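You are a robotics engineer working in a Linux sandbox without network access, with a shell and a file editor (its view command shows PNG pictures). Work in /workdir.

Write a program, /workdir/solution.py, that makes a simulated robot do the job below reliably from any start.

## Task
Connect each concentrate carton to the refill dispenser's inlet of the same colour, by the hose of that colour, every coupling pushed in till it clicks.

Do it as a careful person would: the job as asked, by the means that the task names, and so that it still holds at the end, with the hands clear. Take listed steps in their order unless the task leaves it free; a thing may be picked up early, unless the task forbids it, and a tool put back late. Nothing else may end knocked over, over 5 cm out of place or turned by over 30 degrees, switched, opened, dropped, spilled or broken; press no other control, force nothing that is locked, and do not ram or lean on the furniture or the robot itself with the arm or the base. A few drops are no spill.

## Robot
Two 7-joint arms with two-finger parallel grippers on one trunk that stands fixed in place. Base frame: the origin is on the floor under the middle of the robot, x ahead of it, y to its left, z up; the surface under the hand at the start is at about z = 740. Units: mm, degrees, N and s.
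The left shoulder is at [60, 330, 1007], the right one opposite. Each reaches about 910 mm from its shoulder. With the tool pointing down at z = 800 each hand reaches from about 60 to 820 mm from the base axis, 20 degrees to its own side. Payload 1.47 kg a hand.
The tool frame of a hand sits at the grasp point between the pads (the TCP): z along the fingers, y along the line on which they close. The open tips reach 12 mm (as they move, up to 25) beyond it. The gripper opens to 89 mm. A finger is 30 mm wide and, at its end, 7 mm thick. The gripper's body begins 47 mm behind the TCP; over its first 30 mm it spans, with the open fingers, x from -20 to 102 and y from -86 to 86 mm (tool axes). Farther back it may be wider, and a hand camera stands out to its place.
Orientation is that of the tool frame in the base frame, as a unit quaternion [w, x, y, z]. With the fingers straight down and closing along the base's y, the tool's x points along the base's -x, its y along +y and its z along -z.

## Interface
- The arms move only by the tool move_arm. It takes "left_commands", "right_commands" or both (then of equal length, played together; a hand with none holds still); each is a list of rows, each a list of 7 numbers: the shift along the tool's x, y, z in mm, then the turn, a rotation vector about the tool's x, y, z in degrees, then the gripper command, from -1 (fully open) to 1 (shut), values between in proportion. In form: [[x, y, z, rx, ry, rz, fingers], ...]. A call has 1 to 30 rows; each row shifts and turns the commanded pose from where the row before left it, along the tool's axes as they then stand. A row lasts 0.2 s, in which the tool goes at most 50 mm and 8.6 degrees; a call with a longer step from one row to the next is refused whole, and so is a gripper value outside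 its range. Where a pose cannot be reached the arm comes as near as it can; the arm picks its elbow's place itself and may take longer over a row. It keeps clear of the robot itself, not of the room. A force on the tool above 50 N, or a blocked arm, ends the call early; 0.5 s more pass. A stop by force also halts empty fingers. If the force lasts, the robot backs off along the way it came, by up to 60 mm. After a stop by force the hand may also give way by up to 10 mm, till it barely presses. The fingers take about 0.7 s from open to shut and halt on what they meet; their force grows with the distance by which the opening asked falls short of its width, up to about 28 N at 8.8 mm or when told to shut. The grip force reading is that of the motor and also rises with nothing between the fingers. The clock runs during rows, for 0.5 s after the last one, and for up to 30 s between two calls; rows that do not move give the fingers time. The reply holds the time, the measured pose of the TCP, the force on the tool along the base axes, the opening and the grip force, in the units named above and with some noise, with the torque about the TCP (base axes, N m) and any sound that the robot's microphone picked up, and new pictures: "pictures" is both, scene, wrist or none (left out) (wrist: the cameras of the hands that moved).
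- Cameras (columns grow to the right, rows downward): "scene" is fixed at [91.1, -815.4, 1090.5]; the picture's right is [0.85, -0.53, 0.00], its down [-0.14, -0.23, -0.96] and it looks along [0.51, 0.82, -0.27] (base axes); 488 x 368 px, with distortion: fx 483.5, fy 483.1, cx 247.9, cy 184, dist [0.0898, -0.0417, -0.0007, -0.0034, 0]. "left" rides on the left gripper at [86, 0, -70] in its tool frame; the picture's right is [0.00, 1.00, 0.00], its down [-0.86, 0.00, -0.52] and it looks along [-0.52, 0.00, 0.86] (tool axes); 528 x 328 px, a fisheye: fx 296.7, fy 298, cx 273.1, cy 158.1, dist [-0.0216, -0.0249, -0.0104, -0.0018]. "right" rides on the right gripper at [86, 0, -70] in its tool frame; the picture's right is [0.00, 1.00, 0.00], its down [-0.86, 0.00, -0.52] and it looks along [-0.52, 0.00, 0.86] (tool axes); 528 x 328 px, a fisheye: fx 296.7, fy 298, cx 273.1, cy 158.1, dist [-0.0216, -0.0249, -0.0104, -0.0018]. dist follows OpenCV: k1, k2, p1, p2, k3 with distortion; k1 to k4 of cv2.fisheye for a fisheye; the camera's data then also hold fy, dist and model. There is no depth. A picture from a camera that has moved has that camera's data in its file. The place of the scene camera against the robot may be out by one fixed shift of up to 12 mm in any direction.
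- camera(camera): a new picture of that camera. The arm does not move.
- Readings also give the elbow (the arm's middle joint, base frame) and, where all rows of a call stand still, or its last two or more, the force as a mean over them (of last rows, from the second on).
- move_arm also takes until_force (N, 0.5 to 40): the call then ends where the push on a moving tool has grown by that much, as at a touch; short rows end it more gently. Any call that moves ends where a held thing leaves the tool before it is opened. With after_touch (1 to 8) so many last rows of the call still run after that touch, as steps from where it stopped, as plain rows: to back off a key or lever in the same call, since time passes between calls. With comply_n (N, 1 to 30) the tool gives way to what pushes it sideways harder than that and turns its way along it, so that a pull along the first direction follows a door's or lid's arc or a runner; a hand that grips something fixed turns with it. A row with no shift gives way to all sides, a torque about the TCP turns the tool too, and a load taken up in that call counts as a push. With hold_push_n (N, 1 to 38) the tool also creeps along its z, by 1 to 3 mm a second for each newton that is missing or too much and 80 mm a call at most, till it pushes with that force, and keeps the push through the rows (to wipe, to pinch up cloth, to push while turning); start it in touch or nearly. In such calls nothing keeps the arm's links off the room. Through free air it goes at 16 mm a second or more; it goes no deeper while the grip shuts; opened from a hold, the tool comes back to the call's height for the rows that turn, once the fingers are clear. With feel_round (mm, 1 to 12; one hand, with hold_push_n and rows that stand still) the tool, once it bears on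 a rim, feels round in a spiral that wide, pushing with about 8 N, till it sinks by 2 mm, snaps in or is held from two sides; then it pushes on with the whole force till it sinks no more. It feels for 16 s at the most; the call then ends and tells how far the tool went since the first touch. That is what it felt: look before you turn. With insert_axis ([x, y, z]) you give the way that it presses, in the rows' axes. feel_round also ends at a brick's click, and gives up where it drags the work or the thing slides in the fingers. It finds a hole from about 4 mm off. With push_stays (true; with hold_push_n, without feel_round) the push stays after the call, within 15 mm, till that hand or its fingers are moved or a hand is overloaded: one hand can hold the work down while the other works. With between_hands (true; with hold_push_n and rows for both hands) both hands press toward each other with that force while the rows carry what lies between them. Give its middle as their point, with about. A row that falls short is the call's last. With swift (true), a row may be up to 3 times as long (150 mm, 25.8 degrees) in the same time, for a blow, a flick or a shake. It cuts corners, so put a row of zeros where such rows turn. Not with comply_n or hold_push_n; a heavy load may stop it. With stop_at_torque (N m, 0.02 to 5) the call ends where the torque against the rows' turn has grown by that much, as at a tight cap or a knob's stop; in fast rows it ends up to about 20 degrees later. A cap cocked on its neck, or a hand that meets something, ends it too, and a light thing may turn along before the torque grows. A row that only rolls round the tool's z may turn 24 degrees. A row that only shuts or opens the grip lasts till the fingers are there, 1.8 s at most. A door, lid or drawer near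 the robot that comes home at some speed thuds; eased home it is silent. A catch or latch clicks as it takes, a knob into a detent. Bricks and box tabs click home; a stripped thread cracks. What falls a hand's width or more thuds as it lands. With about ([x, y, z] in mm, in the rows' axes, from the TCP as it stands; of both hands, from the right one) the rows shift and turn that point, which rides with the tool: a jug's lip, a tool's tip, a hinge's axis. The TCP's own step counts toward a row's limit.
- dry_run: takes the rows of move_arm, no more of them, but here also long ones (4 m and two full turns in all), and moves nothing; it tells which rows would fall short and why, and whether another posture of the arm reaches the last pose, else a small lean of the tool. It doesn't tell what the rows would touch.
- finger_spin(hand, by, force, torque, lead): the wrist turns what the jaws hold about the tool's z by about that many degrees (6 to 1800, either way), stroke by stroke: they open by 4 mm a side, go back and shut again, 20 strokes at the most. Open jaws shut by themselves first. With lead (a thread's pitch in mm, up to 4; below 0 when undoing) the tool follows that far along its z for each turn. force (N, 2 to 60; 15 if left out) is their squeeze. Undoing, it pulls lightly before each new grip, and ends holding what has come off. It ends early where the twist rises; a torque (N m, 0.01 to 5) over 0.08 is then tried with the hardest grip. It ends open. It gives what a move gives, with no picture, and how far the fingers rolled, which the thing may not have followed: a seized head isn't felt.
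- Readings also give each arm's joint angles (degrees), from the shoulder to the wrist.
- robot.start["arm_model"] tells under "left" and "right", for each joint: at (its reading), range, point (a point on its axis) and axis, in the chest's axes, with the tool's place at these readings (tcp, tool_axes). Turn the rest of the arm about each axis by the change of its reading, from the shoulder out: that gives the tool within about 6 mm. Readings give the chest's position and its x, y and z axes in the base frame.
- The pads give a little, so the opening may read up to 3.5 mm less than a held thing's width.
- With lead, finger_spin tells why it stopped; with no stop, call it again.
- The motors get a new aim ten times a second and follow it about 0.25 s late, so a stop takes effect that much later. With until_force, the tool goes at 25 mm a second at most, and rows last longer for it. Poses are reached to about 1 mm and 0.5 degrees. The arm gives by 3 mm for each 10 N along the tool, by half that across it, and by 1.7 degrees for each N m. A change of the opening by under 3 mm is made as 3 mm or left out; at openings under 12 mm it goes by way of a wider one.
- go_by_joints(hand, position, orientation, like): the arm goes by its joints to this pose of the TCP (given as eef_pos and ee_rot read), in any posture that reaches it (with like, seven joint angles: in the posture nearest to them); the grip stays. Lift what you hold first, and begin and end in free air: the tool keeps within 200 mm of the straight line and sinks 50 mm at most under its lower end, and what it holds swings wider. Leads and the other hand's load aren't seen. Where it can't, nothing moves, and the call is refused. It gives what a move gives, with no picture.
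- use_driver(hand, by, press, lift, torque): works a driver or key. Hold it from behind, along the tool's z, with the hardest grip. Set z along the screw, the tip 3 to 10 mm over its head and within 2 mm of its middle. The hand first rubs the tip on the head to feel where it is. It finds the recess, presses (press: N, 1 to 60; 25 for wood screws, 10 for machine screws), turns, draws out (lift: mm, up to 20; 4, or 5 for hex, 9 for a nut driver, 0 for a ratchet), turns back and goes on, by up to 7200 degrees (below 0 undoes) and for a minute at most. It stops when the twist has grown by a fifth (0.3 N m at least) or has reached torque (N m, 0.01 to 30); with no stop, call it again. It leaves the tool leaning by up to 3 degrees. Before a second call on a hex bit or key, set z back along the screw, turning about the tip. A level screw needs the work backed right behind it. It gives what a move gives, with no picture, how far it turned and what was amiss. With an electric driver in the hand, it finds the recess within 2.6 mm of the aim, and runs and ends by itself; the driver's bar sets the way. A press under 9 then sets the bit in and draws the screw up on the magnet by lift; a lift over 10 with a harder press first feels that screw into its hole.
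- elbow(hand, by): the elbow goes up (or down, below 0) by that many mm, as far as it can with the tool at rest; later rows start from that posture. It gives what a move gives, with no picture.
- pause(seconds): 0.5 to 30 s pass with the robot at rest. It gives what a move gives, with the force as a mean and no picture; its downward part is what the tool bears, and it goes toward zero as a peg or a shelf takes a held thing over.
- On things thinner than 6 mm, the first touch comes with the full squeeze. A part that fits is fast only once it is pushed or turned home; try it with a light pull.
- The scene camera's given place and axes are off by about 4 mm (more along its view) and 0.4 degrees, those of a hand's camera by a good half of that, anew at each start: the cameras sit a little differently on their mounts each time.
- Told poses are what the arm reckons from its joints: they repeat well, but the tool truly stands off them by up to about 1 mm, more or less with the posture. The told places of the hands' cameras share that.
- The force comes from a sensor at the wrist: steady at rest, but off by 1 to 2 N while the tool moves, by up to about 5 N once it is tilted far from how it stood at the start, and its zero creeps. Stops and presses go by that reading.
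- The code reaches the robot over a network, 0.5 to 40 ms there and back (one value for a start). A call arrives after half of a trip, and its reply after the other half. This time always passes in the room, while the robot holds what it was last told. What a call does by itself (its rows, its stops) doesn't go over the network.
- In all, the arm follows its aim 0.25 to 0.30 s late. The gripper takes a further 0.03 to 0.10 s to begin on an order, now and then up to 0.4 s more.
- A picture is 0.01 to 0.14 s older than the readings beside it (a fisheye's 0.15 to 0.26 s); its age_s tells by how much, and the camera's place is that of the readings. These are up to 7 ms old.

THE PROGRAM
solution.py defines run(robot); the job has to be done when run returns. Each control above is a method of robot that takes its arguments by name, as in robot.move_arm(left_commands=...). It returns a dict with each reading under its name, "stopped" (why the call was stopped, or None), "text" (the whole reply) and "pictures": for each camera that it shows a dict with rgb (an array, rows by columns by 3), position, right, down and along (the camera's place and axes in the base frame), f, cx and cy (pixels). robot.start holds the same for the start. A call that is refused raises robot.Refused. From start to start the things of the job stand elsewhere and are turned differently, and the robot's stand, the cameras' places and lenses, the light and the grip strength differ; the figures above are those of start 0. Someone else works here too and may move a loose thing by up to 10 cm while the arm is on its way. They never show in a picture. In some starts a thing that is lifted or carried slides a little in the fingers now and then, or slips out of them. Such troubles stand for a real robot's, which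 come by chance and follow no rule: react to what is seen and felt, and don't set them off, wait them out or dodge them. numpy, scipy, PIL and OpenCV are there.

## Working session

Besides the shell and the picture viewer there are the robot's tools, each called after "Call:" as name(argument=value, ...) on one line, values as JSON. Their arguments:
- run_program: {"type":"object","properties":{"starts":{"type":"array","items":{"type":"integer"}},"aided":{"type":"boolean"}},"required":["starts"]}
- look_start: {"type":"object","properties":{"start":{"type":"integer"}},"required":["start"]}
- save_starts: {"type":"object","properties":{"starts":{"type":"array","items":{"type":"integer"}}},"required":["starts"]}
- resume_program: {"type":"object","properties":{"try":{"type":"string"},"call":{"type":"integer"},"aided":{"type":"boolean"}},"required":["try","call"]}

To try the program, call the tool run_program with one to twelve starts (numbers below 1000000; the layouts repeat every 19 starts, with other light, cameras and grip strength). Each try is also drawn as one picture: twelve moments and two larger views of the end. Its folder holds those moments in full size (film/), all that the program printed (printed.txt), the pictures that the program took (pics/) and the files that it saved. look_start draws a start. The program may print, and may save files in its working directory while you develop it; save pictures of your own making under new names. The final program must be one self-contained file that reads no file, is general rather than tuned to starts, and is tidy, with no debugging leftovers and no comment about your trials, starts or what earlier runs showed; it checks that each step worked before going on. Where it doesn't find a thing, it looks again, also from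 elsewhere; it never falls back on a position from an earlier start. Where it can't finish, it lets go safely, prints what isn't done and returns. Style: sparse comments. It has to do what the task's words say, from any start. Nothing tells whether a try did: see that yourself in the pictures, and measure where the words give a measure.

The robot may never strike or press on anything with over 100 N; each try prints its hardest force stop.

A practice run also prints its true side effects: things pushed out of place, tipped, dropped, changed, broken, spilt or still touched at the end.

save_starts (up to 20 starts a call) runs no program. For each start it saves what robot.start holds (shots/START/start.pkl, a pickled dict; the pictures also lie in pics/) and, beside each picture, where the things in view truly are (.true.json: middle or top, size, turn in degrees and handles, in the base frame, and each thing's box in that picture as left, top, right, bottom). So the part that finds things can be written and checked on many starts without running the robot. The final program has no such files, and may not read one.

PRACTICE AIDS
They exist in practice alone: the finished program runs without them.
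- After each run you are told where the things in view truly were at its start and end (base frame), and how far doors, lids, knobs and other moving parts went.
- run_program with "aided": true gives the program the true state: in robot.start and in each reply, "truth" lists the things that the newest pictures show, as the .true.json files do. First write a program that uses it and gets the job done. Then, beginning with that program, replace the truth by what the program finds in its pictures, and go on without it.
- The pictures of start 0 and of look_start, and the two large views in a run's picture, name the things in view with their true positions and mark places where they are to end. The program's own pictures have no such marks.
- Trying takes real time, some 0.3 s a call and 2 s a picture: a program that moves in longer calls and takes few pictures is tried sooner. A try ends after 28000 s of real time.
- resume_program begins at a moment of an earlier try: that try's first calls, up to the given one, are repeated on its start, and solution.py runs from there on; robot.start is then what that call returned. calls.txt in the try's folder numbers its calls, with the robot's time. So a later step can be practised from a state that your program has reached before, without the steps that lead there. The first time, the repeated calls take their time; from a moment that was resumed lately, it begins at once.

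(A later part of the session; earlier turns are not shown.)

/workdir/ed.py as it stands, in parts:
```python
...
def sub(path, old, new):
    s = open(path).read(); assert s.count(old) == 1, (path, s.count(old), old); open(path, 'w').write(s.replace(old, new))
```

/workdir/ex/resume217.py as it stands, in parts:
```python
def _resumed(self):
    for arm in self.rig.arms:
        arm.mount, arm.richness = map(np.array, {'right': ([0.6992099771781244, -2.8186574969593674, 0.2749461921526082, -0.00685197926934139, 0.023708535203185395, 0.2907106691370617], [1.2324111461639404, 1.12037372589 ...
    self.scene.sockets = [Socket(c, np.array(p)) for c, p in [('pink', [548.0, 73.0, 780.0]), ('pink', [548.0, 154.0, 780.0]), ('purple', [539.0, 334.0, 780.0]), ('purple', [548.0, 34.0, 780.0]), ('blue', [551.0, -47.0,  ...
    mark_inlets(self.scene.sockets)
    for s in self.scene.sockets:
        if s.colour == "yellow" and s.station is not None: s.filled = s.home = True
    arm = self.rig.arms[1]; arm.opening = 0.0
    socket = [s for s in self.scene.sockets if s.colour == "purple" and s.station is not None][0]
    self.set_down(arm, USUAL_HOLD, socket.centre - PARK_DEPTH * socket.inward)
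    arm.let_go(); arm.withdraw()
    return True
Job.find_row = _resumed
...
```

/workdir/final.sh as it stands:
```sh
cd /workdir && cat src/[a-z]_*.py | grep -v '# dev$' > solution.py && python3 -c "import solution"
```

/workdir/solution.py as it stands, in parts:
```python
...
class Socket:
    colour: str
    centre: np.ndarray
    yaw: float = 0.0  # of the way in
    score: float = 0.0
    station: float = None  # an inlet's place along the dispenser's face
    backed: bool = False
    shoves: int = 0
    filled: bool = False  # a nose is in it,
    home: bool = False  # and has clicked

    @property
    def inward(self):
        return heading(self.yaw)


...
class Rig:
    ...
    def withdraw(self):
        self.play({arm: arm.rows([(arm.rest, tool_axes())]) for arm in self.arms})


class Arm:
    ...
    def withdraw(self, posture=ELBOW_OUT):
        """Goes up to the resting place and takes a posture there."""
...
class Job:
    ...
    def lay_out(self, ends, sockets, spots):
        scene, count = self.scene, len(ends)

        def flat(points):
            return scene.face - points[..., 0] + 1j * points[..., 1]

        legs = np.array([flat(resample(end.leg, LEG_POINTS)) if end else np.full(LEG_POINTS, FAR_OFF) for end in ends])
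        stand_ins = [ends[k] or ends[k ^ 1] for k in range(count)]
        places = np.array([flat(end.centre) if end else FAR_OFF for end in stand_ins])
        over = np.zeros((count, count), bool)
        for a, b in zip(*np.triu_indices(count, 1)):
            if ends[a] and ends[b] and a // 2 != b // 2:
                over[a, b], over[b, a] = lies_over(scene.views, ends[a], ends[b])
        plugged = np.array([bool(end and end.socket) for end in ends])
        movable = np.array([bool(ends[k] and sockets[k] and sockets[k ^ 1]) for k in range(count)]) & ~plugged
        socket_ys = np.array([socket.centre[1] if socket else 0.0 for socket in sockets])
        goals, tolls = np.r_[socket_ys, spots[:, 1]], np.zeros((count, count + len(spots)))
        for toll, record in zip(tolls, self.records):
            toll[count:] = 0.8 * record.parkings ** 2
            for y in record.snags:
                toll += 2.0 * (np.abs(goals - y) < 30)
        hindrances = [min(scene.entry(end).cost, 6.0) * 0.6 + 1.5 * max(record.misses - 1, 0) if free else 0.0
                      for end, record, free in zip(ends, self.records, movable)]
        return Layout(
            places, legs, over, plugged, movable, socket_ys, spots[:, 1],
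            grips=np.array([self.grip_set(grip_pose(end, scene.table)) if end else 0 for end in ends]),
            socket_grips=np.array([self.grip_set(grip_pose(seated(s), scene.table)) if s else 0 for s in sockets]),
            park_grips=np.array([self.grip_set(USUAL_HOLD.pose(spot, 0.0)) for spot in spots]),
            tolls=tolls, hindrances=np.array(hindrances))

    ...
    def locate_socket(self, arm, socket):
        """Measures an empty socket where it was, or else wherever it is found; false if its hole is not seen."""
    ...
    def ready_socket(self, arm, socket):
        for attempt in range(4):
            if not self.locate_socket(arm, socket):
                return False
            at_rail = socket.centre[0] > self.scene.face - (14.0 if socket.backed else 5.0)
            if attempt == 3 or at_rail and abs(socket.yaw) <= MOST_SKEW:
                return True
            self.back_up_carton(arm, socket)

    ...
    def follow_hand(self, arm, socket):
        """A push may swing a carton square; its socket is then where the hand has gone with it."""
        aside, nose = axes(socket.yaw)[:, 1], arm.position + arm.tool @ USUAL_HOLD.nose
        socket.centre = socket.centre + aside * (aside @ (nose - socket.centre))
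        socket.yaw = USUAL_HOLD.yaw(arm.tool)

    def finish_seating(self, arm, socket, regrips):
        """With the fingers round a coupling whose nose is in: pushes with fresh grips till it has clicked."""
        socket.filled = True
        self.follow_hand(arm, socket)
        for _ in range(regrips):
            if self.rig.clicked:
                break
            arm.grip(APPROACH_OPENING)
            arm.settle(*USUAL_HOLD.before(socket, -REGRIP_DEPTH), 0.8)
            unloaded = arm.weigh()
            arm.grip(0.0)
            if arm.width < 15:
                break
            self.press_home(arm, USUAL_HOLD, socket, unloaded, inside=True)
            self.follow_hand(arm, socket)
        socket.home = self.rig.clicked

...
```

```bash
cd /workdir && grep "^   socket .* None" runs/026_start137/notes.txt | cut -c1-80 | uniq -c; python3 - <<'E'
from ed import *
sub(B, """    shoves: int = 0
""", """    shoves: int = 0
    losses: int = 0  # times that it was sought in vain since a coupling last went in
""")
sub(F, """        movable = np.array([bool(ends[k] and sockets[k] and sockets[k ^ 1]) for k in range(count)]) & ~plugged
""", """        usable = [bool(socket) and socket.losses < 4 for socket in sockets]
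        movable = np.array([bool(ends[k]) and usable[k] and usable[k ^ 1] for k in range(count)]) & ~plugged
""")
sub(F, """            if not self.locate_socket(arm, socket):
                return False
""", """            if not self.locate_socket(arm, socket):
                socket.losses += 1
                return False
""")
sub(F, """        socket.filled = True
        self.follow_hand(arm, socket)
""", """        socket.filled = True
        for other in self.scene.sockets:
            other.losses = 0
        self.follow_hand(arm, socket)
""")
s=open('/workdir/ex/resume217.py').read()
a=s.index('    arm = self.rig.arms[1]'); b=s.index('    return True')
open('/workdir/ex/resume217b.py','w').write(s[:a]+'''        if s.colour == "purple" and s.station is not None: s.filled = True
    for arm in self.rig.arms: arm.withdraw()
'''+s[b:])
E
cat src/c_plan.py | sed -n 1,158p; sh build.sh && cat ex/resume217b.py >> solution.py && python3 -c "import solution"
```

```text
      1    socket blue [648.9 145.9 779.7] None
      2    socket blue [626.9 147.9 780. ] None
      2    socket blue [661.9 143.9 780. ] None
      2    socket blue [660.9 145.9 780. ] None
      1    socket blue [659.9 138.9 780. ] None


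PARK_DEPTH, LEG_POINTS, WIDEST_SPAN = 95.0, 16, 305.0
FAR_OFF = 900.0 + 0j  # the place given to a hose that is not seen


@dataclass
class Layout:
    """The hoses seen from above. A place is depth + 1j * y, with the depth measured back from the sockets.

    Ends 2k and 2k + 1 belong to hose k, and so do sockets 2k and 2k + 1.
    """
    places: np.ndarray
    legs: np.ndarray  # from each end's nose to the middle of its hose
    over: np.ndarray  # over[a, b]: leg a lies on leg b
    plugged: np.ndarray
    movable: np.ndarray
    sockets: np.ndarray  # y; a plugged end has its own socket's
    park_ys: np.ndarray
    grips: np.ndarray  # bit sets of the arms and postures that serve each end,
    socket_grips: np.ndarray  # each socket,
    park_grips: np.ndarray  # and each parking place
    tolls: np.ndarray  # extra costs for an end's first move to each socket, then to each parking place
    hindrances: np.ndarray  # extra costs for taking an end before all others


def hanging_legs(ends, twins):
    """The U that a hose forms behind its two ends."""
    half_span = np.abs((ends - twins).imag) / 2
    apex = (ends + twins) / 2 + np.sqrt(np.maximum((HOSE_LENGTH / 2.18) ** 2 - half_span ** 2, 900.0))
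    share = np.linspace(0, 1, LEG_POINTS)[:, None] ** 1.2 * np.pi / 2
    noses = np.array([ends, twins])[:, None] - 20.0
    return noses + (apex - noses).real * np.sin(share) + 1j * (apex - noses).imag * (1 - np.cos(share))


def passing(legs, start, goal):
    """For a straight way: which legs it crosses, each drawn on to the sockets, and their gaps to its two ends."""
    length = np.abs(goal - start)[:, None] + 1e-3
    lines = np.concatenate([1j * legs[:1].imag, legs])
    local = (lines - start[:, None].astype("c8")) * ((goal - start + 1e-3).conj()[:, None] / length).astype("c8")
    along, aside = local.real.copy(), local.imag.copy()
    swaps = (aside[:-1] > 0) != (aside[1:] > 0)
    where = (along[1:] * aside[:-1] - along[:-1] * aside[1:]) / (aside[:-1] - aside[1:] + np.float32(1e-6))
    crossed = np.logical_xor.reduce(swaps & (where > 0) & (where < length))
    aside *= aside
    return crossed, *(np.sqrt((aside + (along - np.float32(end)) ** 2)[1:].min(axis=0)) for end in (0.0, length))


def schedule(layout, plans):
    """The moves of many plans in their order: the end, its parking place or -1, its socket, and whether it counts.

    For each end a plan holds when it is parked (never, if after it is plugged), when it is plugged, where it is
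    parked, and for every other end whether it changes sockets with its twin.
    """
    rows, count = np.arange(len(plans))[:, None], len(layout.places)
    wanted = (plans[..., :2] <= plans[..., 1:2]) & layout.movable[:, None]
    order = np.argsort(np.where(wanted, plans[..., :2], 9.0).reshape(len(plans), -1), axis=1, kind="stable")
    ends = order // 2
    spots = np.clip(plans[rows, ends, 2] * len(layout.park_ys), 0, len(layout.park_ys) - 1).astype(int)
    swaps = (plans[:, ::2, 3] > 0.5) & ~layout.plugged.reshape(-1, 2).any(axis=1)
    sockets = (np.arange(count) ^ swaps.repeat(2, axis=1))[rows, ends]
    return ends, np.where(order % 2, -1, spots), sockets, wanted.reshape(len(plans), -1)[rows, order]


def plan_costs(layout, plans):
    """Plays many plans on a simple model: a carried end passes over what it crosses and drags its hose behind."""
    moves = schedule(layout, plans)
    rows = np.arange(len(moves[0]))
    places, over, plugged, grips = (
        np.repeat(part[None], len(rows), axis=0) for part in (layout.places, layout.over, layout.plugged, layout.grips))
    legs = np.repeat(layout.legs.T[:, None].astype("c8"), len(rows), axis=1)
    guessed, moved, costs = np.zeros_like(plugged), np.zeros_like(plugged), np.zeros(len(rows))
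    hoses = np.arange(len(layout.places)) // 2
    for turn, (end, park, socket, counts) in enumerate(zip(*(part.T for part in moves))):
        if not counts.any():
            break
        twin, parking = end ^ 1, park >= 0
        start, other = places[rows, end], places[rows, twin]
        goal = np.where(parking, PARK_DEPTH + 1j * layout.park_ys[park], 12.0 + 1j * layout.sockets[socket])
        goal_grips = np.where(parking, layout.park_grips[park], layout.socket_grips[socket])
        foreign, others = hoses != (end // 2)[:, None], np.arange(len(hoses)) != end[:, None]
        loose, apart = ~plugged[rows, twin], (goal - other).imag
        sprung = 72.0 + 1j * (other.imag + np.sign(apart) * np.clip(0.8 * np.abs(apart) + 25.0, 70.0, 235.0))
        goal = np.where(parking & ~loose, sprung, goal)
        regrip = grips[rows, end] & layout.socket_grips[socket] == 0
        cost = parking * (0.9 + 5.0 * ((np.abs(goal - start) < 40.0) & ~regrip))
        cost += 15.0 * (grips[rows, end] & goal_grips == 0)
        cost += (parking & ~loose) * (np.abs(apart) - 260.0).clip(0) / 10.0
        cost += layout.tolls[end, np.where(parking, len(hoses) + park, socket)] * ~moved[rows, end]
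        cost += layout.hindrances[end] * (turn == 0)

        doubt = 1.0 * (guessed | guessed[rows, end][:, None])
        crossed, gaps, goal_gaps = passing(legs, start, goal + 35.0 * ~parking)
        crossed &= others
        nearness = np.clip((32.0 + 20.0 * doubt - gaps) / (16.0 + 14.0 * doubt), 0, 1) * others
        cost += (nearness * np.where(plugged | over[rows, :, end], 3.5, 1.2)).sum(axis=1)
        cost += parking * (np.clip((45.0 - goal_gaps) / 20.0, 0, 1) * others).sum(axis=1)

        on_end, on_twin = over[rows, :, end] & foreign, over[rows, :, twin] & foreign
        riding = np.maximum(1.0 * on_end, 0.7 * on_twin)
        above = riding.reshape(len(rows), -1, 2).max(axis=2).repeat(2, axis=1)
        anchored = plugged.reshape(len(rows), -1, 2).any(axis=2).repeat(2, axis=1)
        travel = np.abs(goal - start)
        links = crossed & ~over[rows, end]
        cost += (links * above * (2.5 + 1.0 * anchored)).sum(axis=1) + 4.0 * links[rows, twin]
        cost += (0.15 + (riding * ~plugged).max(axis=1) + 0.3 * above.max(axis=1)) * travel / 200.0
        over[rows, end] ^= crossed

        span = (other - goal).imag
        excess = np.abs(span) - np.clip(np.abs(span), 75.0, WIDEST_SPAN)
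        pushed = other.real - 0.55 * (start - goal).real * np.clip((280.0 - np.abs(span)) / 100.0, 0, 1)
        cost += np.where(loose, np.abs(excess) / 40.0 + np.clip((48.0 - pushed) / 18.0, 0, 1.5), excess.clip(0) / 10.0)
        other = np.where(loose, np.maximum(pushed, 28.0) + 1j * (other.imag - np.sign(span) * excess), other)
        places[rows, end], places[rows, twin] = goal, other
        legs[:, rows, end], legs[:, rows, twin] = hanging_legs(goal, other)
        plugged[rows, end], grips[rows, end] = ~parking, goal_grips
        guessed[rows, end] = guessed[rows, twin] = moved[rows, end] = True
        costs += counts * cost
    return costs


def vary(plans, movable, random):
    """Copies of the plans, each changed at one to three ends."""
    plans, rows = plans.copy(), np.arange(len(plans))
    for chance in (1.0, 0.5, 0.2):
        end = random.choice(movable, len(rows))
        park, plug, spot, swap = old = plans[rows, end].T
        a, b, c = random.random((3, len(rows)))
        never = np.full(len(rows), 2.0)
        options = np.array([
            old, (park, a, spot, swap), (park, a, spot, swap), (never, a, spot, swap), (never, plug, spot, swap),
            (np.minimum(park, 2.0 * (park > plug) + a * plug), plug, spot + 0.15 * (b - 0.5), swap),
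            (park, plug, spot + 0.15 * (b - 0.5), swap), (a * plug, plug, b, swap), (a * c, c, b, swap),
            (plug, plug + a * (1 - plug), b, swap), (park, plug, spot, 1 - swap)])
        kind = random.integers(1, len(options), len(rows)) * (random.random(len(rows)) < chance)
        plans[rows, end] = options[kind, :, rows]
    return plans


def best_plan(layout, earlier=None, crowd=256):
    """Anneals a crowd of plans, of which one is the earlier best; returns the best."""
    random, movable = np.random.default_rng(0), np.flatnonzero(layout.movable)
    plans = random.random((crowd, len(layout.places), 4)) * [1, 1, 1, 0] + [2, 0, 0, 0]
    if earlier is not None:
        plans[0] = earlier
    costs = plan_costs(layout, plans)
    best = costs.min(), plans[costs.argmin()].copy()
    for heat in np.geomspace(0.7, 0.12, 10 + 5 * len(movable) ** 2):
        trials = vary(plans, movable, random)
        trial_costs = plan_costs(layout, trials)
        taken = trial_costs < costs - heat * np.log(random.random(crowd))
        plans[taken], costs[taken] = trials[taken], trial_costs[taken]
        ranking = np.argsort(costs)
        parents = random.choice(ranking[:crowd // 3], 5)
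        plans[ranking[-5:]], costs[ranking[-5:]] = plans[parents], costs[parents]
        if costs[ranking[0]] < best[0]:
            best = costs[ranking[0]], plans[ranking[0]].copy()
    return best[1]
```

Call:
resume_program(try="048_start217", call=256, aided=true)

```text
start 217: the program ran to its end; ended at 2399 s after 989 calls; force stops 1, the hardest at 147 N; side effects: none; picture: runs/056_start217/film.png
truly, at the start (base frame, mm): purple hose middle [293.0, 211.0, 745.0]; purple hose coupling middle [435.0, 216.0, 749.0], turned -105.0 degrees; purple hose coupling middle [409.0, 126.0, 749.0], turned -111.0 degrees; blue hose middle [280.0, 247.0, 748.0]; blue hose coupling middle [326.0, 395.0, 750.0], turned -31.0 degrees; blue hose coupling middle [417.0, 294.0, 750.0], turned -54.0 degrees; pink hose middle [341.0, -1.0, 747.0]; pink hose coupling middle [472.0, 66.0, 749.0], turned -77.0 degrees; pink hose coupling middle [473.0, -11.0, 749.0], turned -76.0 degrees; green hose middle [319.0, -298.0, 744.0]; green hose coupling middle [458.0, -269.0, 749.0], turned -62.0 degrees; green hose coupling middle [420.0, -199.0, 749.0], turned -62.0 degrees; yellow hose middle [301.0, -108.0, 746.0]; yellow hose coupling middle [441.0, -149.0, 749.0], turned -93.0 degrees; yellow hose coupling middle [431.0, -88.0, 750.0], turned -99.0 degrees; whitener carton middle [632.0, -165.0, 790.0], turned -90.0 degrees
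truly, at the end (base frame, mm): purple hose middle [420.0, 194.0, 762.0]; purple hose coupling middle [539.0, 337.0, 780.0], turned -88.0 degrees; purple hose coupling middle [539.0, 51.0, 780.0], turned -92.0 degrees; blue hose middle [420.0, 102.0, 760.0]; blue hose coupling middle [539.0, 245.0, 779.0], turned -90.0 degrees; blue hose coupling middle [539.0, -29.0, 780.0], turned -91.0 degrees; pink hose middle [435.0, 71.0, 766.0]; pink hose coupling middle [539.0, 163.0, 780.0], turned 92.0 degrees; pink hose coupling middle [539.0, 91.0, 779.0], turned 90.0 degrees; green hose middle [408.0, -79.0, 764.0]; green hose coupling middle [539.0, -176.0, 779.0], turned -91.0 degrees; green hose coupling middle [539.0, 11.0, 780.0], turned -89.0 degrees; yellow hose middle [436.0, -105.0, 764.0]; yellow hose coupling middle [538.0, -260.0, 780.0], turned -94.0 degrees; yellow hose coupling middle [539.0, -69.0, 780.0], turned -92.0 degrees; bleach carton middle [633.0, 338.0, 790.0], turned -90.0 degrees
Done: every coupling has clicked in.
```

```bash
cd /workdir && sh final.sh; d=$(ls -d runs/* | tail -1); echo $d; grep -vE "^plan|^survey|^   coupling|^   entry|^   in hand|changed by as" $d/notes.txt | cut -c1-150 | head -110
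```

```text
runs/056_start217
   seat doubtful purple [548.  34. 780.] 0.0 0.049057968
   seat doubtful yellow [548. -86. 780.] 0.0 0.025773345
-- reseat 14 left purple [548.  34. 780.] None
   socket purple [548.  34. 780.] None
   sought purple [548.  34. 780.] [(([541.,  60., 780.]), -45, 0.97), (([541.,  57., 780.]), -30, 0.97), (([544.,  57., 780.]), -15, 1.0), (([544.,  5
   socket purple [544.  57. 780.] (([543. ,  58. , 779.7]), (-3.5), 1.0)
   inlet moved pink [548.  73. 780.] [545.4  97.  779.7]
   inlet moved blue [551. -47. 780.] [538.1 -22.8 779.7]
   inlet moved green [551.  -8. 780.] [540.5  16.1 779.7]
   inlet moved yellow [548. -86. 780.] [535.8 -61.8 779.7]
-- 33 left blue [407.1 251.6 751.2] 78 plug [526.1 -22.1 779.7]
   socket blue [538.1 -22.8 779.7] (([538.1, -21.9, 780. ]), (-3.5), 1.0)
   socket blue [538.8 -21.9 780. ] (([538. , -21.8, 779.8]), (-3.6), 1.0)
   no click: push 21 touch 4.4 depth 17.4 pitch 0.0 yaw -3.6>-4.3 [-19.7  -0.1   0.5]
   regrip 18.0
   heard snap push 24 touch 5.0 depth 15.2 pitch 0.6 yaw -4.1>-1.9 [-27.    1.6   3.5]
   seat doubtful blue [537.6 -27.5 779.8] 0.21378422039333492 0.17083038
   seat moved blue [537.6 -27.5 779.8] [538.6 -29.7 781.8] 0.4668268314786985
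   seat doubtful yellow [535.8 -61.8 779.7] 0.0038159790107797193 0.17080103
   seat moved yellow [535.8 -61.8 779.7] [537.8 -69.2 782.1] 2.5514566159320964
   pinch cost 3.6
-- tug 135 left pink [521.2   7.6 749.7] [471.4   8.1 766.5] [-38.6  10.7   0. ]
   pinch 5.2
-- 153 left purple [485.3 159.2 749.4] 7 park [453.  272.8 749. ]
-- 180 left pink [485.   33.2 747. ] 14 plug [533.4  97.7 779.7]
   socket pink [545.4  97.  779.7] (([549.5,  90.3, 780.3]), (-0.3), 1.0)
   inlet moved purple [543.   58.  779.7] [549.5  51.3 780.3]
   inlet moved green [540.5  16.1 779.7] [549.5   9.3 780.3]
   heard snap push 22 touch 5.5 depth 14.2 pitch 1.8 yaw 0.0>-0.1 [-26.6   2.8   4.9]
   pinch cost 2.5
-- tug 244 left pink [508.3 157.5 754.5] [486.9 125.  787.6] [-63.7 -13.1   0. ]
   pinch 5.2
   pinch cost 5.2
-- tug 263 left purple [507.   61.6 748.8] [348.   79.3 766.5] [-31.2 -25.    0. ]
   pinch 5.6
-- 282 right green [ 418.6 -201.4  751.2] 28 plug [537.5   9.3 780.3]
   socket green [549.5   9.3 780.3] (([551.1,   9. , 779.5]), (-0.1), 1.0)
   heard snap push 23 touch 3.5 depth 13.4 pitch 1.0 yaw 0.0>0.2 [-25.8  -4.1   3.5]
-- 346 left purple [444.2 253.7 749.3] 38 plug [527. 334. 780.]
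   socket purple [539. 334. 780.] (([540.8, 336. , 779.6]), (1.3), 1.0)
   socket purple [549.5 336.  779.6] (([548.6, 336.4, 780.3]), (1.0), 1.0)
   heard snap push 23 touch 3.7 depth 15.0 pitch -0.3 yaw 0.0>0.5 [-26.7   2.7   5.1]
   pinch cost 3.2
-- tug 416 left purple [515.5  83.5 749. ] [392.8 150.3 766.5] [-33.9  55.4   0. ]
   pinch 5.2
-- 434 right green [ 467.6 -230.4  750.9] -50 park [ 454.5 -119.2  749. ]
-- 462 left purple [477.7 127.6 750.1] -37 plug [537.5  51.3 780.3]
   socket purple [549.5  51.3 780.3] (([550. ,  50.6, 780.3]), (0.1), 1.0)
   heard snap push 24 touch 5.6 depth 15.1 pitch -0.8 yaw 0.0>0.1 [-26.8   4.6   3.4]
-- 525 left pink [467.2 165.8 752. ] 74 plug [536. 154. 780.]
   socket pink [548. 154. 780.] (([549.1, 167.7, 779.4]), (-1.1), 1.0)
   heard snap push 24 touch 5.5 depth 15.1 pitch 0.8 yaw 0.0>0.1 [-26.2  -0.4   6.6]
-- 587 left blue [389.8 285.8 751.5] 83 plug [536. 241. 780.]
   socket blue [548. 241. 780.] (([548.9, 247.6, 779.8]), (-1.1), 1.0)
   no click: push 1 touch 0.0 depth 16.8 pitch 0.0 yaw 0.0>0.1 [-2.6 -0.5  0.2]
   regrip 18.0
   no click: push 0 touch 0.0 depth 17.8 pitch 0.0 yaw 0.1>0.0 [-0.4 -0.2  0. ]
   regrip 0.0
   seat doubtful blue [548.9 247.6 779.8] 0.02427753631491214 0.6666667
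-- reseat 670 left blue [548.9 247.6 779.8] None
   socket blue [548.9 247.6 779.8] (([549. , 247. , 780.1]), (-1.3), 1.0)
   pinch cost 4.3
-- tug 683 left blue [526.  174.2 748. ] [424.4 135.  766.5] [-59.4  26.3   0. ]
   pinch 5.2
   tug held [ 2.1 -1.2  0.5]
-- 706 left blue [493.8 194.  749.7] 38 plug [537.  247.  780.1]
   socket blue [549.  247.  780.1] (([548.8, 247.8, 779.7]), (-1.0), 1.0)
FAILED pick
-- 729 left blue [494.2 194.  749.2] 37 plug [536.8 247.8 779.7]
   socket blue [548.8 247.8 779.7] (([548.9, 247.8, 779.7]), (-1.2), 1.0)
FAILED pick
-- 753 right yellow [ 473.7 -168.9  749.8] -40 plug [ 533. -257.  780.]
   socket yellow [ 545. -257.  780.] (([ 546.2, -258.1,  779.5]), (-3.3), 1.0)
   no click: push 16 touch 4.3 depth 12.9 pitch 0.0 yaw -3.3>-3.4 [-18.5   0.9   6. ]
   regrip 18.0
   heard snap push 24 touch 4.4 depth 10.4 pitch -1.0 yaw -3.7>-3.6 [-28.9   0.6   6.6]
-- 837 right green [ 524.4 -140.3  752.6] -18 plug [ 536. -167.  780.]
   socket green [ 548. -167.  780.] (([ 549.9, -177.3,  780. ]), (0.0), 1.0)
   back out [-33.7   0.    0. ]
   heard snap push 32 touch 5.5 depth 15.9 pitch -1.6 yaw 0.0>-0.7 [-25.    0.4  -0.1]
   pinch cost 3.1
-- tug 907 left blue [491.1 188.  749.1] [428.8 138.1 766.5] [-39.8   4.4   0. ]
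   pinch 5.2
-- 926 left blue [452.8 192.1 749.5] 45 plug [536.9 247.8 779.7]
   socket blue [548.9 247.8 779.7] (([548.8, 247.7, 779.8]), (-1.2), 1.0)
   heard snap push 22 touch 4.8 depth 15.8 pitch -1.7 yaw 0.0>-0.1 [-26.1  -1.1   2.6]
cpu 130 calls 990
```

```bash
cd /workdir && sh final.sh && cp solution.py solution_057.py && md5sum solution.py && grep -n "note(\|# dev\|TEST_\|LOG\|open(\|pickle" solution.py | head; awk 'length>120' solution.py | wc -l; python3 -m pyflakes solution.py 2>&1 | head; diff solution_047.py solution.py
```

```text
27da850c9c86533860a89c6338bd33ae  solution.py
0
python3.13: No module named pyflakes
211a212
>     station: float = None  # an inlet's place along the dispenser's face
213a215
>     losses: int = 0  # times that it was sought in vain since a coupling last went in
280a283,289
> def mark_inlets(sockets):
>     """The dispenser's inlets are the sockets that stand close together."""
>     for socket in sockets:
>         if any(np.linalg.norm(socket.centre - other.centre) < 55 for other in sockets if other is not socket):
>             socket.station = float(socket.centre[1])
> 
> 
761c770
<         self.state, self.clicked = robot.start, False
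---
>         self.state, self.clicked, self.jolted = robot.start, False, False
766a776
>         self.jolted |= "passed its limit" in str(self.state.get("stopped"))
996a1007,1018
>     def body_of(self, socket):
>         """The sockets that move with this one, itself among them."""
>         return [socket] if socket.station is None else [other for other in self.sockets if other.station is not None]
> 
>     def follow_dispenser(self, socket):
>         """An inlet that has just been measured tells where the others are, should the dispenser have been moved."""
>         for other in self.body_of(socket):
>             if other is not socket:
>                 place = socket.centre + (other.station - socket.station) * heading(socket.yaw + 90.0)
>                 if np.linalg.norm(place - other.centre) > 9:
>                     other.centre, other.yaw = place, socket.yaw
> 
1014c1036
<             hole = socket_scores(near, socket.centre + np.mgrid[-2:3:2, -2:3:2, -2:3:2].reshape(3, -1).T, socket.yaw)
---
>             hole = socket_scores(near, socket.centre + np.mgrid[-6:7:2, -6:7:2, -2:3:2].reshape(3, -1).T, socket.yaw)
1223a1246
>         mark_inlets(self.scene.sockets)
1270c1293,1294
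<         movable = np.array([bool(ends[k] and sockets[k] and sockets[k ^ 1]) for k in range(count)]) & ~plugged
---
>         usable = [bool(socket) and socket.losses < 4 for socket in sockets]
>         movable = np.array([bool(ends[k]) and usable[k] and usable[k ^ 1] for k in range(count)]) & ~plugged
1378a1403
>         others = [other.centre for other in scene.sockets if other not in scene.body_of(socket)]
1380,1381c1405
<                  if seen.colour == socket.colour and all(np.linalg.norm(seen.centre - other.centre) > 25
<                                                          for other in scene.sockets if other is not socket)]
---
>                  if seen.colour == socket.colour and all(np.linalg.norm(seen.centre - other) > 25 for other in others)]
1386a1411,1419
>     def locate_socket(self, arm, socket):
>         """Measures an empty socket where it was, or else wherever it is found; false if its hole is not seen."""
>         before = socket.centre, socket.yaw
>         if self.measure_socket(arm, socket) or self.seek_socket(arm, socket) and self.measure_socket(arm, socket):
>             self.scene.follow_dispenser(socket)
>             return True
>         socket.centre, socket.yaw = before
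>         return False
> 
1423,1425c1456,1458
<             if not self.measure_socket(arm, socket):
<                 if not (self.seek_socket(arm, socket) and self.measure_socket(arm, socket)):
<                     return False
---
>             if not self.locate_socket(arm, socket):
>                 socket.losses += 1
>                 return False
1554,1555c1587,1588
<         """Brings the held coupling into its socket; false if its nose has not gone in."""
<         inward, self.rig.clicked = socket.inward, False
---
>         """Brings the held coupling into its socket; false if its nose has not gone in or the hand has been jolted."""
>         inward, self.rig.clicked, self.rig.jolted = socket.inward, False, False
1561a1595,1596
>             if self.rig.jolted:
>                 break
1581a1617,1618
>         for other in self.scene.sockets:
>             other.losses = 0
1606c1643
<             socket.filled = not self.measure_socket(arm, socket)
---
>             socket.filled = not self.locate_socket(arm, socket)
```

Call:
run_program(starts=[220,221,222,223,224])

```text
start 220: the program ran to its end; ended at 1693 s after 864 calls; force stops 0; side effects: none; picture: runs/057_start220/film.png
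truly, at the start (base frame, mm): purple hose middle [392.0, 60.0, 744.0]; purple hose coupling middle [504.0, 146.0, 749.0], turned -69.0 degrees; purple hose coupling middle [533.0, 71.0, 749.0], turned -69.0 degrees; blue hose middle [367.0, 321.0, 744.0]; blue hose coupling middle [505.0, 293.0, 749.0], turned -118.0 degrees; blue hose coupling middle [468.0, 222.0, 749.0], turned -118.0 degrees; pink hose middle [477.0, 66.0, 752.0]; pink hose coupling middle [607.0, 45.0, 749.0], turned -108.0 degrees; pink hose coupling middle [582.0, -31.0, 749.0], turned -108.0 degrees; green hose middle [450.0, -347.0, 744.0]; green hose coupling middle [589.0, -322.0, 749.0], turned -63.0 degrees; green hose coupling middle [553.0, -250.0, 749.0], turned -63.0 degrees; yellow hose middle [451.0, -165.0, 744.0]; yellow hose coupling middle [591.0, -177.0, 749.0], turned -78.0 degrees; yellow hose coupling middle [575.0, -98.0, 749.0], turned -78.0 degrees; floor cleaner carton middle [732.0, 195.0, 790.0], turned -90.0 degrees
truly, at the end (base frame, mm): purple hose middle [522.0, 135.0, 765.0]; purple hose coupling middle [639.0, 285.0, 780.0], turned -89.0 degrees; purple hose coupling middle [638.0, -14.0, 780.0], turned -92.0 degrees; blue hose middle [521.0, 50.0, 764.0]; blue hose coupling middle [639.0, 195.0, 780.0], turned -90.0 degrees; blue hose coupling middle [638.0, -95.0, 780.0], turned -91.0 degrees; pink hose middle [513.0, 95.0, 759.0]; pink hose coupling middle [639.0, 105.0, 779.0], turned -90.0 degrees; pink hose coupling middle [638.0, 25.0, 780.0], turned -90.0 degrees; green hose middle [507.0, -138.0, 760.0]; green hose coupling middle [639.0, -215.0, 780.0], turned -90.0 degrees; green hose coupling middle [638.0, -55.0, 780.0], turned -89.0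 degrees; yellow hose middle [506.0, -217.0, 760.0]; yellow hose coupling middle [638.0, -306.0, 780.0], turned -93.0 degrees; yellow hose coupling middle [638.0, -135.0, 780.0], turned -89.0 degrees; sweeper wheel middle [641.0, 632.0, 770.0], turned -90.0 degrees
Done: every coupling has clicked in.

start 221: the program ran to its end; ended at 1674 s after 848 calls; force stops 0; side effects: none; picture: runs/057_start221/film.png
truly, at the start (base frame, mm): purple hose middle [465.0, 103.0, 744.0]; purple hose coupling middle [606.0, 109.0, 749.0], turned -104.0 degrees; purple hose coupling middle [587.0, 31.0, 749.0], turned -104.0 degrees; blue hose middle [353.0, 185.0, 744.0]; blue hose coupling middle [488.0, 177.0, 749.0], turned -111.0 degrees; blue hose coupling middle [475.0, 113.0, 750.0], turned -106.0 degrees; pink hose middle [446.0, -19.0, 744.0]; pink hose coupling middle [587.0, -36.0, 749.0], turned -113.0 degrees; pink hose coupling middle [555.0, -109.0, 749.0], turned -113.0 degrees; green hose middle [404.0, -387.0, 744.0]; green hose coupling middle [545.0, -401.0, 749.0], turned -79.0 degrees; green hose coupling middle [531.0, -323.0, 749.0], turned -79.0 degrees; yellow hose middle [443.0, -168.0, 744.0]; yellow hose coupling middle [564.0, -241.0, 749.0], turned -105.0 degrees; yellow hose coupling middle [585.0, -164.0, 749.0], turned -105.0 degrees; whitener carton middle [733.0, -265.0, 790.0], turned -90.0 degrees
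truly, at the end (base frame, mm): purple hose middle [523.0, 87.0, 763.0]; purple hose coupling middle [639.0, 235.0, 780.0], turned -89.0 degrees; purple hose coupling middle [639.0, -64.0, 780.0], turned -92.0 degrees; blue hose middle [521.0, 2.0, 766.0]; blue hose coupling middle [639.0, 146.0, 780.0], turned -89.0 degrees; blue hose coupling middle [639.0, -144.0, 780.0], turned -92.0 degrees; pink hose middle [507.0, 4.0, 758.0]; pink hose coupling middle [639.0, 56.0, 780.0], turned -90.0 degrees; pink hose coupling middle [639.0, -25.0, 780.0], turned -90.0 degrees; green hose middle [510.0, -206.0, 761.0]; green hose coupling middle [640.0, -265.0, 780.0], turned -90.0 degrees; green hose coupling middle [639.0, -105.0, 780.0], turned -89.0 degrees; yellow hose middle [511.0, -249.0, 762.0]; yellow hose coupling middle [640.0, -355.0, 780.0], turned -90.0 degrees; yellow hose coupling middle [639.0, -185.0, 780.0], turned -90.0 degrees; sweeper wheel middle [640.0, 582.0, 770.0], turned -90.0 degrees
Done: every coupling has clicked in.

start 222: the program ran to its end; ended at 1762 s after 887 calls; force stops 0; side effects: none; picture: runs/057_start222/film.png
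truly, at the start (base frame, mm): purple hose middle [294.0, 124.0, 746.0]; purple hose coupling middle [434.0, 121.0, 749.0], turned -108.0 degrees; purple hose coupling middle [411.0, 41.0, 749.0], turned -110.0 degrees; blue hose middle [362.0, 288.0, 744.0]; blue hose coupling middle [470.0, 379.0, 749.0], turned -66.0 degrees; blue hose coupling middle [502.0, 305.0, 749.0], turned -66.0 degrees; pink hose middle [361.0, 42.0, 744.0]; pink hose coupling middle [497.0, 79.0, 749.0], turned -91.0 degrees; pink hose coupling middle [495.0, -1.0, 749.0], turned -91.0 degrees; green hose middle [267.0, -189.0, 744.0]; green hose coupling middle [391.0, -257.0, 749.0], turned -102.0 degrees; green hose coupling middle [408.0, -179.0, 749.0], turned -103.0 degrees; yellow hose middle [343.0, -83.0, 744.0]; yellow hose coupling middle [479.0, -121.0, 749.0], turned -89.0 degrees; yellow hose coupling middle [478.0, -41.0, 749.0], turned -89.0 degrees; whitener carton middle [633.0, -165.0, 790.0], turned -90.0 degrees
truly, at the end (base frame, mm): purple hose middle [423.0, 187.0, 762.0]; purple hose coupling middle [539.0, 335.0, 780.0], turned -89.0 degrees; purple hose coupling middle [539.0, 36.0, 780.0], turned -92.0 degrees; blue hose middle [421.0, 102.0, 767.0]; blue hose coupling middle [539.0, 245.0, 780.0], turned -89.0 degrees; blue hose coupling middle [539.0, -44.0, 780.0], turned -91.0 degrees; pink hose middle [406.0, 104.0, 759.0]; pink hose coupling middle [539.0, 155.0, 780.0], turned -90.0 degrees; pink hose coupling middle [539.0, 75.0, 780.0], turned -90.0 degrees; green hose middle [407.0, -85.0, 760.0]; green hose coupling middle [539.0, -164.0, 780.0], turned -91.0 degrees; green hose coupling middle [539.0, -5.0, 780.0], turned -90.0 degrees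; yellow hose middle [407.0, -164.0, 759.0]; yellow hose coupling middle [538.0, -258.0, 780.0], turned -93.0 degrees; yellow hose coupling middle [539.0, -85.0, 780.0], turned -90.0 degrees; bleach carton middle [633.0, 335.0, 790.0], turned -90.0 degrees
Done: every coupling has clicked in.

start 223: the program ran to its end; ended at 1264 s after 692 calls; force stops 0; side effects: none; picture: runs/057_start223/film.png
truly, at the start (base frame, mm): purple hose middle [442.0, 1.0, 749.0]; purple hose coupling middle [512.0, 125.0, 749.0], turned -43.0 degrees; purple hose coupling middle [540.0, 86.0, 749.0], turned -32.0 degrees; blue hose middle [347.0, 211.0, 743.0]; blue hose coupling middle [479.0, 261.0, 749.0], turned -86.0 degrees; blue hose coupling middle [485.0, 181.0, 749.0], turned -86.0 degrees; pink hose middle [416.0, -29.0, 744.0]; pink hose coupling middle [556.0, -49.0, 749.0], turned -114.0 degrees; pink hose coupling middle [525.0, -112.0, 749.0], turned -111.0 degrees; green hose middle [453.0, -267.0, 748.0]; green hose coupling middle [503.0, -396.0, 749.0], turned -139.0 degrees; green hose coupling middle [590.0, -335.0, 749.0], turned -129.0 degrees; yellow hose middle [448.0, -240.0, 745.0]; yellow hose coupling middle [595.0, -254.0, 750.0], turned -82.0 degrees; yellow hose coupling middle [567.0, -184.0, 749.0], turned -85.0 degrees; whitener carton middle [733.0, -265.0, 790.0], turned -90.0 degrees
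truly, at the end (base frame, mm): purple hose middle [523.0, 84.0, 763.0]; purple hose coupling middle [639.0, 235.0, 779.0], turned -90.0 degrees; purple hose coupling middle [639.0, -64.0, 780.0], turned -91.0 degrees; blue hose middle [521.0, 2.0, 764.0]; blue hose coupling middle [639.0, 145.0, 780.0], turned -90.0 degrees; blue hose coupling middle [639.0, -144.0, 780.0], turned -91.0 degrees; pink hose middle [507.0, 28.0, 757.0]; pink hose coupling middle [639.0, 56.0, 780.0], turned -90.0 degrees; pink hose coupling middle [639.0, -24.0, 780.0], turned -90.0 degrees; green hose middle [506.0, -184.0, 762.0]; green hose coupling middle [639.0, -265.0, 780.0], turned -90.0 degrees; green hose coupling middle [639.0, -104.0, 780.0], turned -90.0 degrees; yellow hose middle [507.0, -270.0, 759.0]; yellow hose coupling middle [640.0, -355.0, 780.0], turned -90.0 degrees; yellow hose coupling middle [639.0, -184.0, 780.0], turned -90.0 degrees; sweeper wheel middle [640.0, 582.0, 770.0], turned -90.0 degrees
Done: every coupling has clicked in.

start 224: the program ran to its end; ended at 2001 s after 1030 calls; force stops 0; side effects: none; picture: runs/057_start224/film.png
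truly, at the start (base frame, mm): purple hose middle [329.0, 139.0, 774.0]; purple hose coupling middle [421.0, 245.0, 751.0], turned -41.0 degrees; purple hose coupling middle [463.0, 155.0, 752.0], turned 8.0 degrees; blue hose middle [347.0, 406.0, 744.0]; blue hose coupling middle [488.0, 414.0, 749.0], turned -103.0 degrees; blue hose coupling middle [469.0, 336.0, 749.0], turned -103.0 degrees; pink hose middle [365.0, 60.0, 744.0]; pink hose coupling middle [508.0, 58.0, 749.0], turned -105.0 degrees; pink hose coupling middle [482.0, -16.0, 749.0], turned -106.0 degrees; green hose middle [311.0, -177.0, 744.0]; green hose coupling middle [397.0, -288.0, 749.0], turned -126.0 degrees; green hose coupling middle [442.0, -229.0, 749.0], turned -129.0 degrees; yellow hose middle [357.0, -117.0, 748.0]; yellow hose coupling middle [477.0, -55.0, 749.0], turned -49.0 degrees; yellow hose coupling middle [462.0, -37.0, 749.0], turned -69.0 degrees; floor cleaner carton middle [632.0, 245.0, 790.0], turned -90.0 degrees
truly, at the end (base frame, mm): purple hose middle [430.0, 180.0, 777.0]; purple hose coupling middle [528.0, 332.0, 780.0], turned 95.0 degrees; purple hose coupling middle [539.0, 36.0, 780.0], turned 90.0 degrees; blue hose middle [423.0, 106.0, 765.0]; blue hose coupling middle [539.0, -44.0, 780.0], turned -91.0 degrees; blue hose coupling middle [539.0, 245.0, 780.0], turned 90.0 degrees; pink hose middle [406.0, 128.0, 763.0]; pink hose coupling middle [539.0, 155.0, 780.0], turned -91.0 degrees; pink hose coupling middle [539.0, 76.0, 780.0], turned -91.0 degrees; green hose middle [407.0, -83.0, 758.0]; green hose coupling middle [539.0, -165.0, 780.0], turned -90.0 degrees; green hose coupling middle [539.0, -4.0, 780.0], turned -90.0 degrees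; yellow hose middle [407.0, -168.0, 761.0]; yellow hose coupling middle [538.0, -260.0, 780.0], turned -93.0 degrees; yellow hose coupling middle [539.0, -84.0, 780.0], turned -90.0 degrees; bleach carton middle [622.0, 337.0, 790.0], turned -88.0 degrees
Done: every coupling has clicked in.
```

View /workdir/runs/057_start224/film.png

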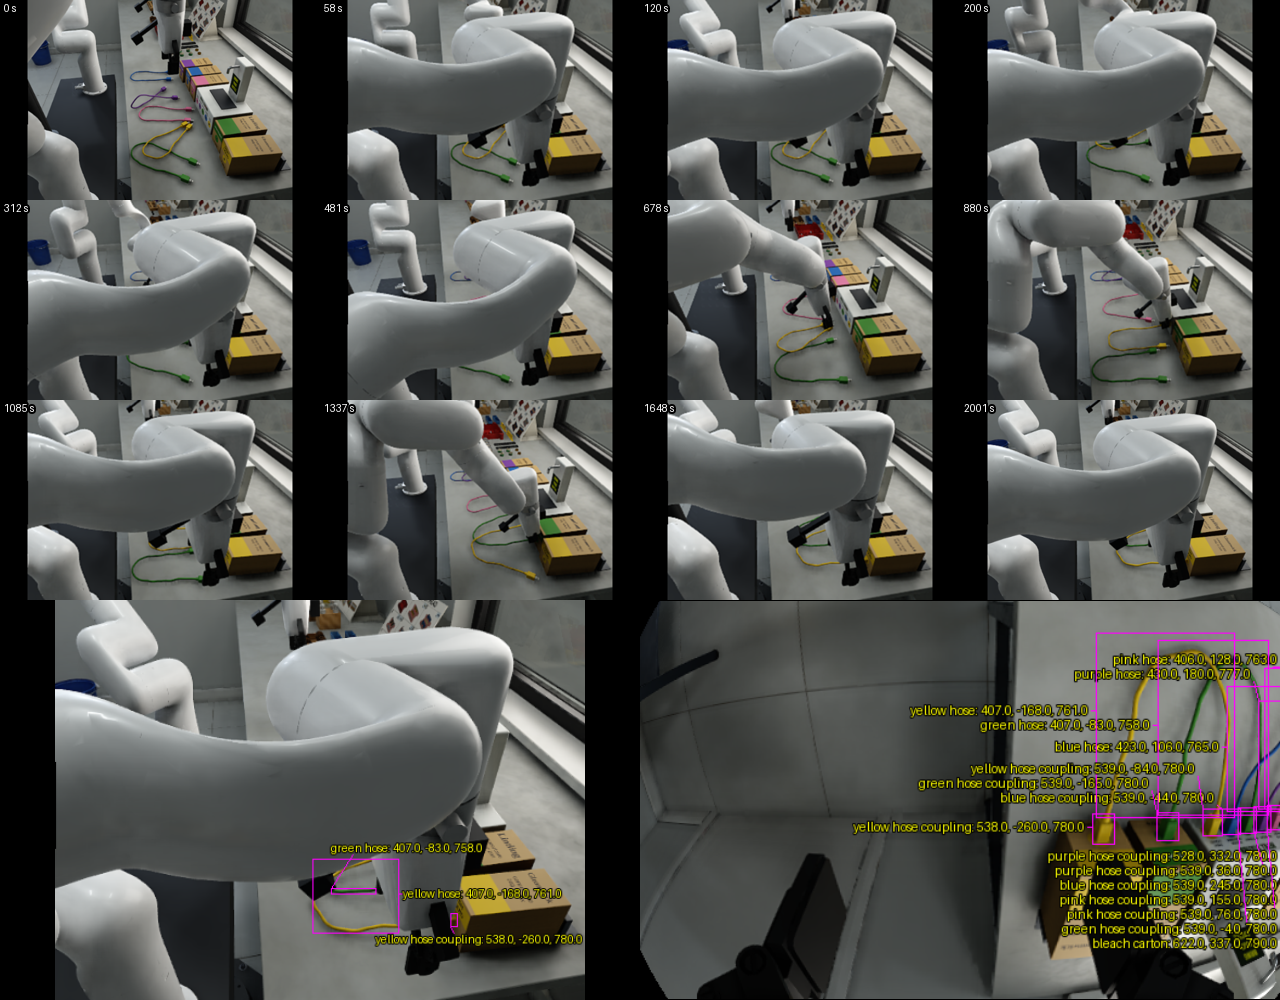

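```bash
cd /workdir && md5sum solution.py solution_057.py
```

```text
27da850c9c86533860a89c6338bd33ae  solution.py
27da850c9c86533860a89c6338bd33ae  solution_057.py
```

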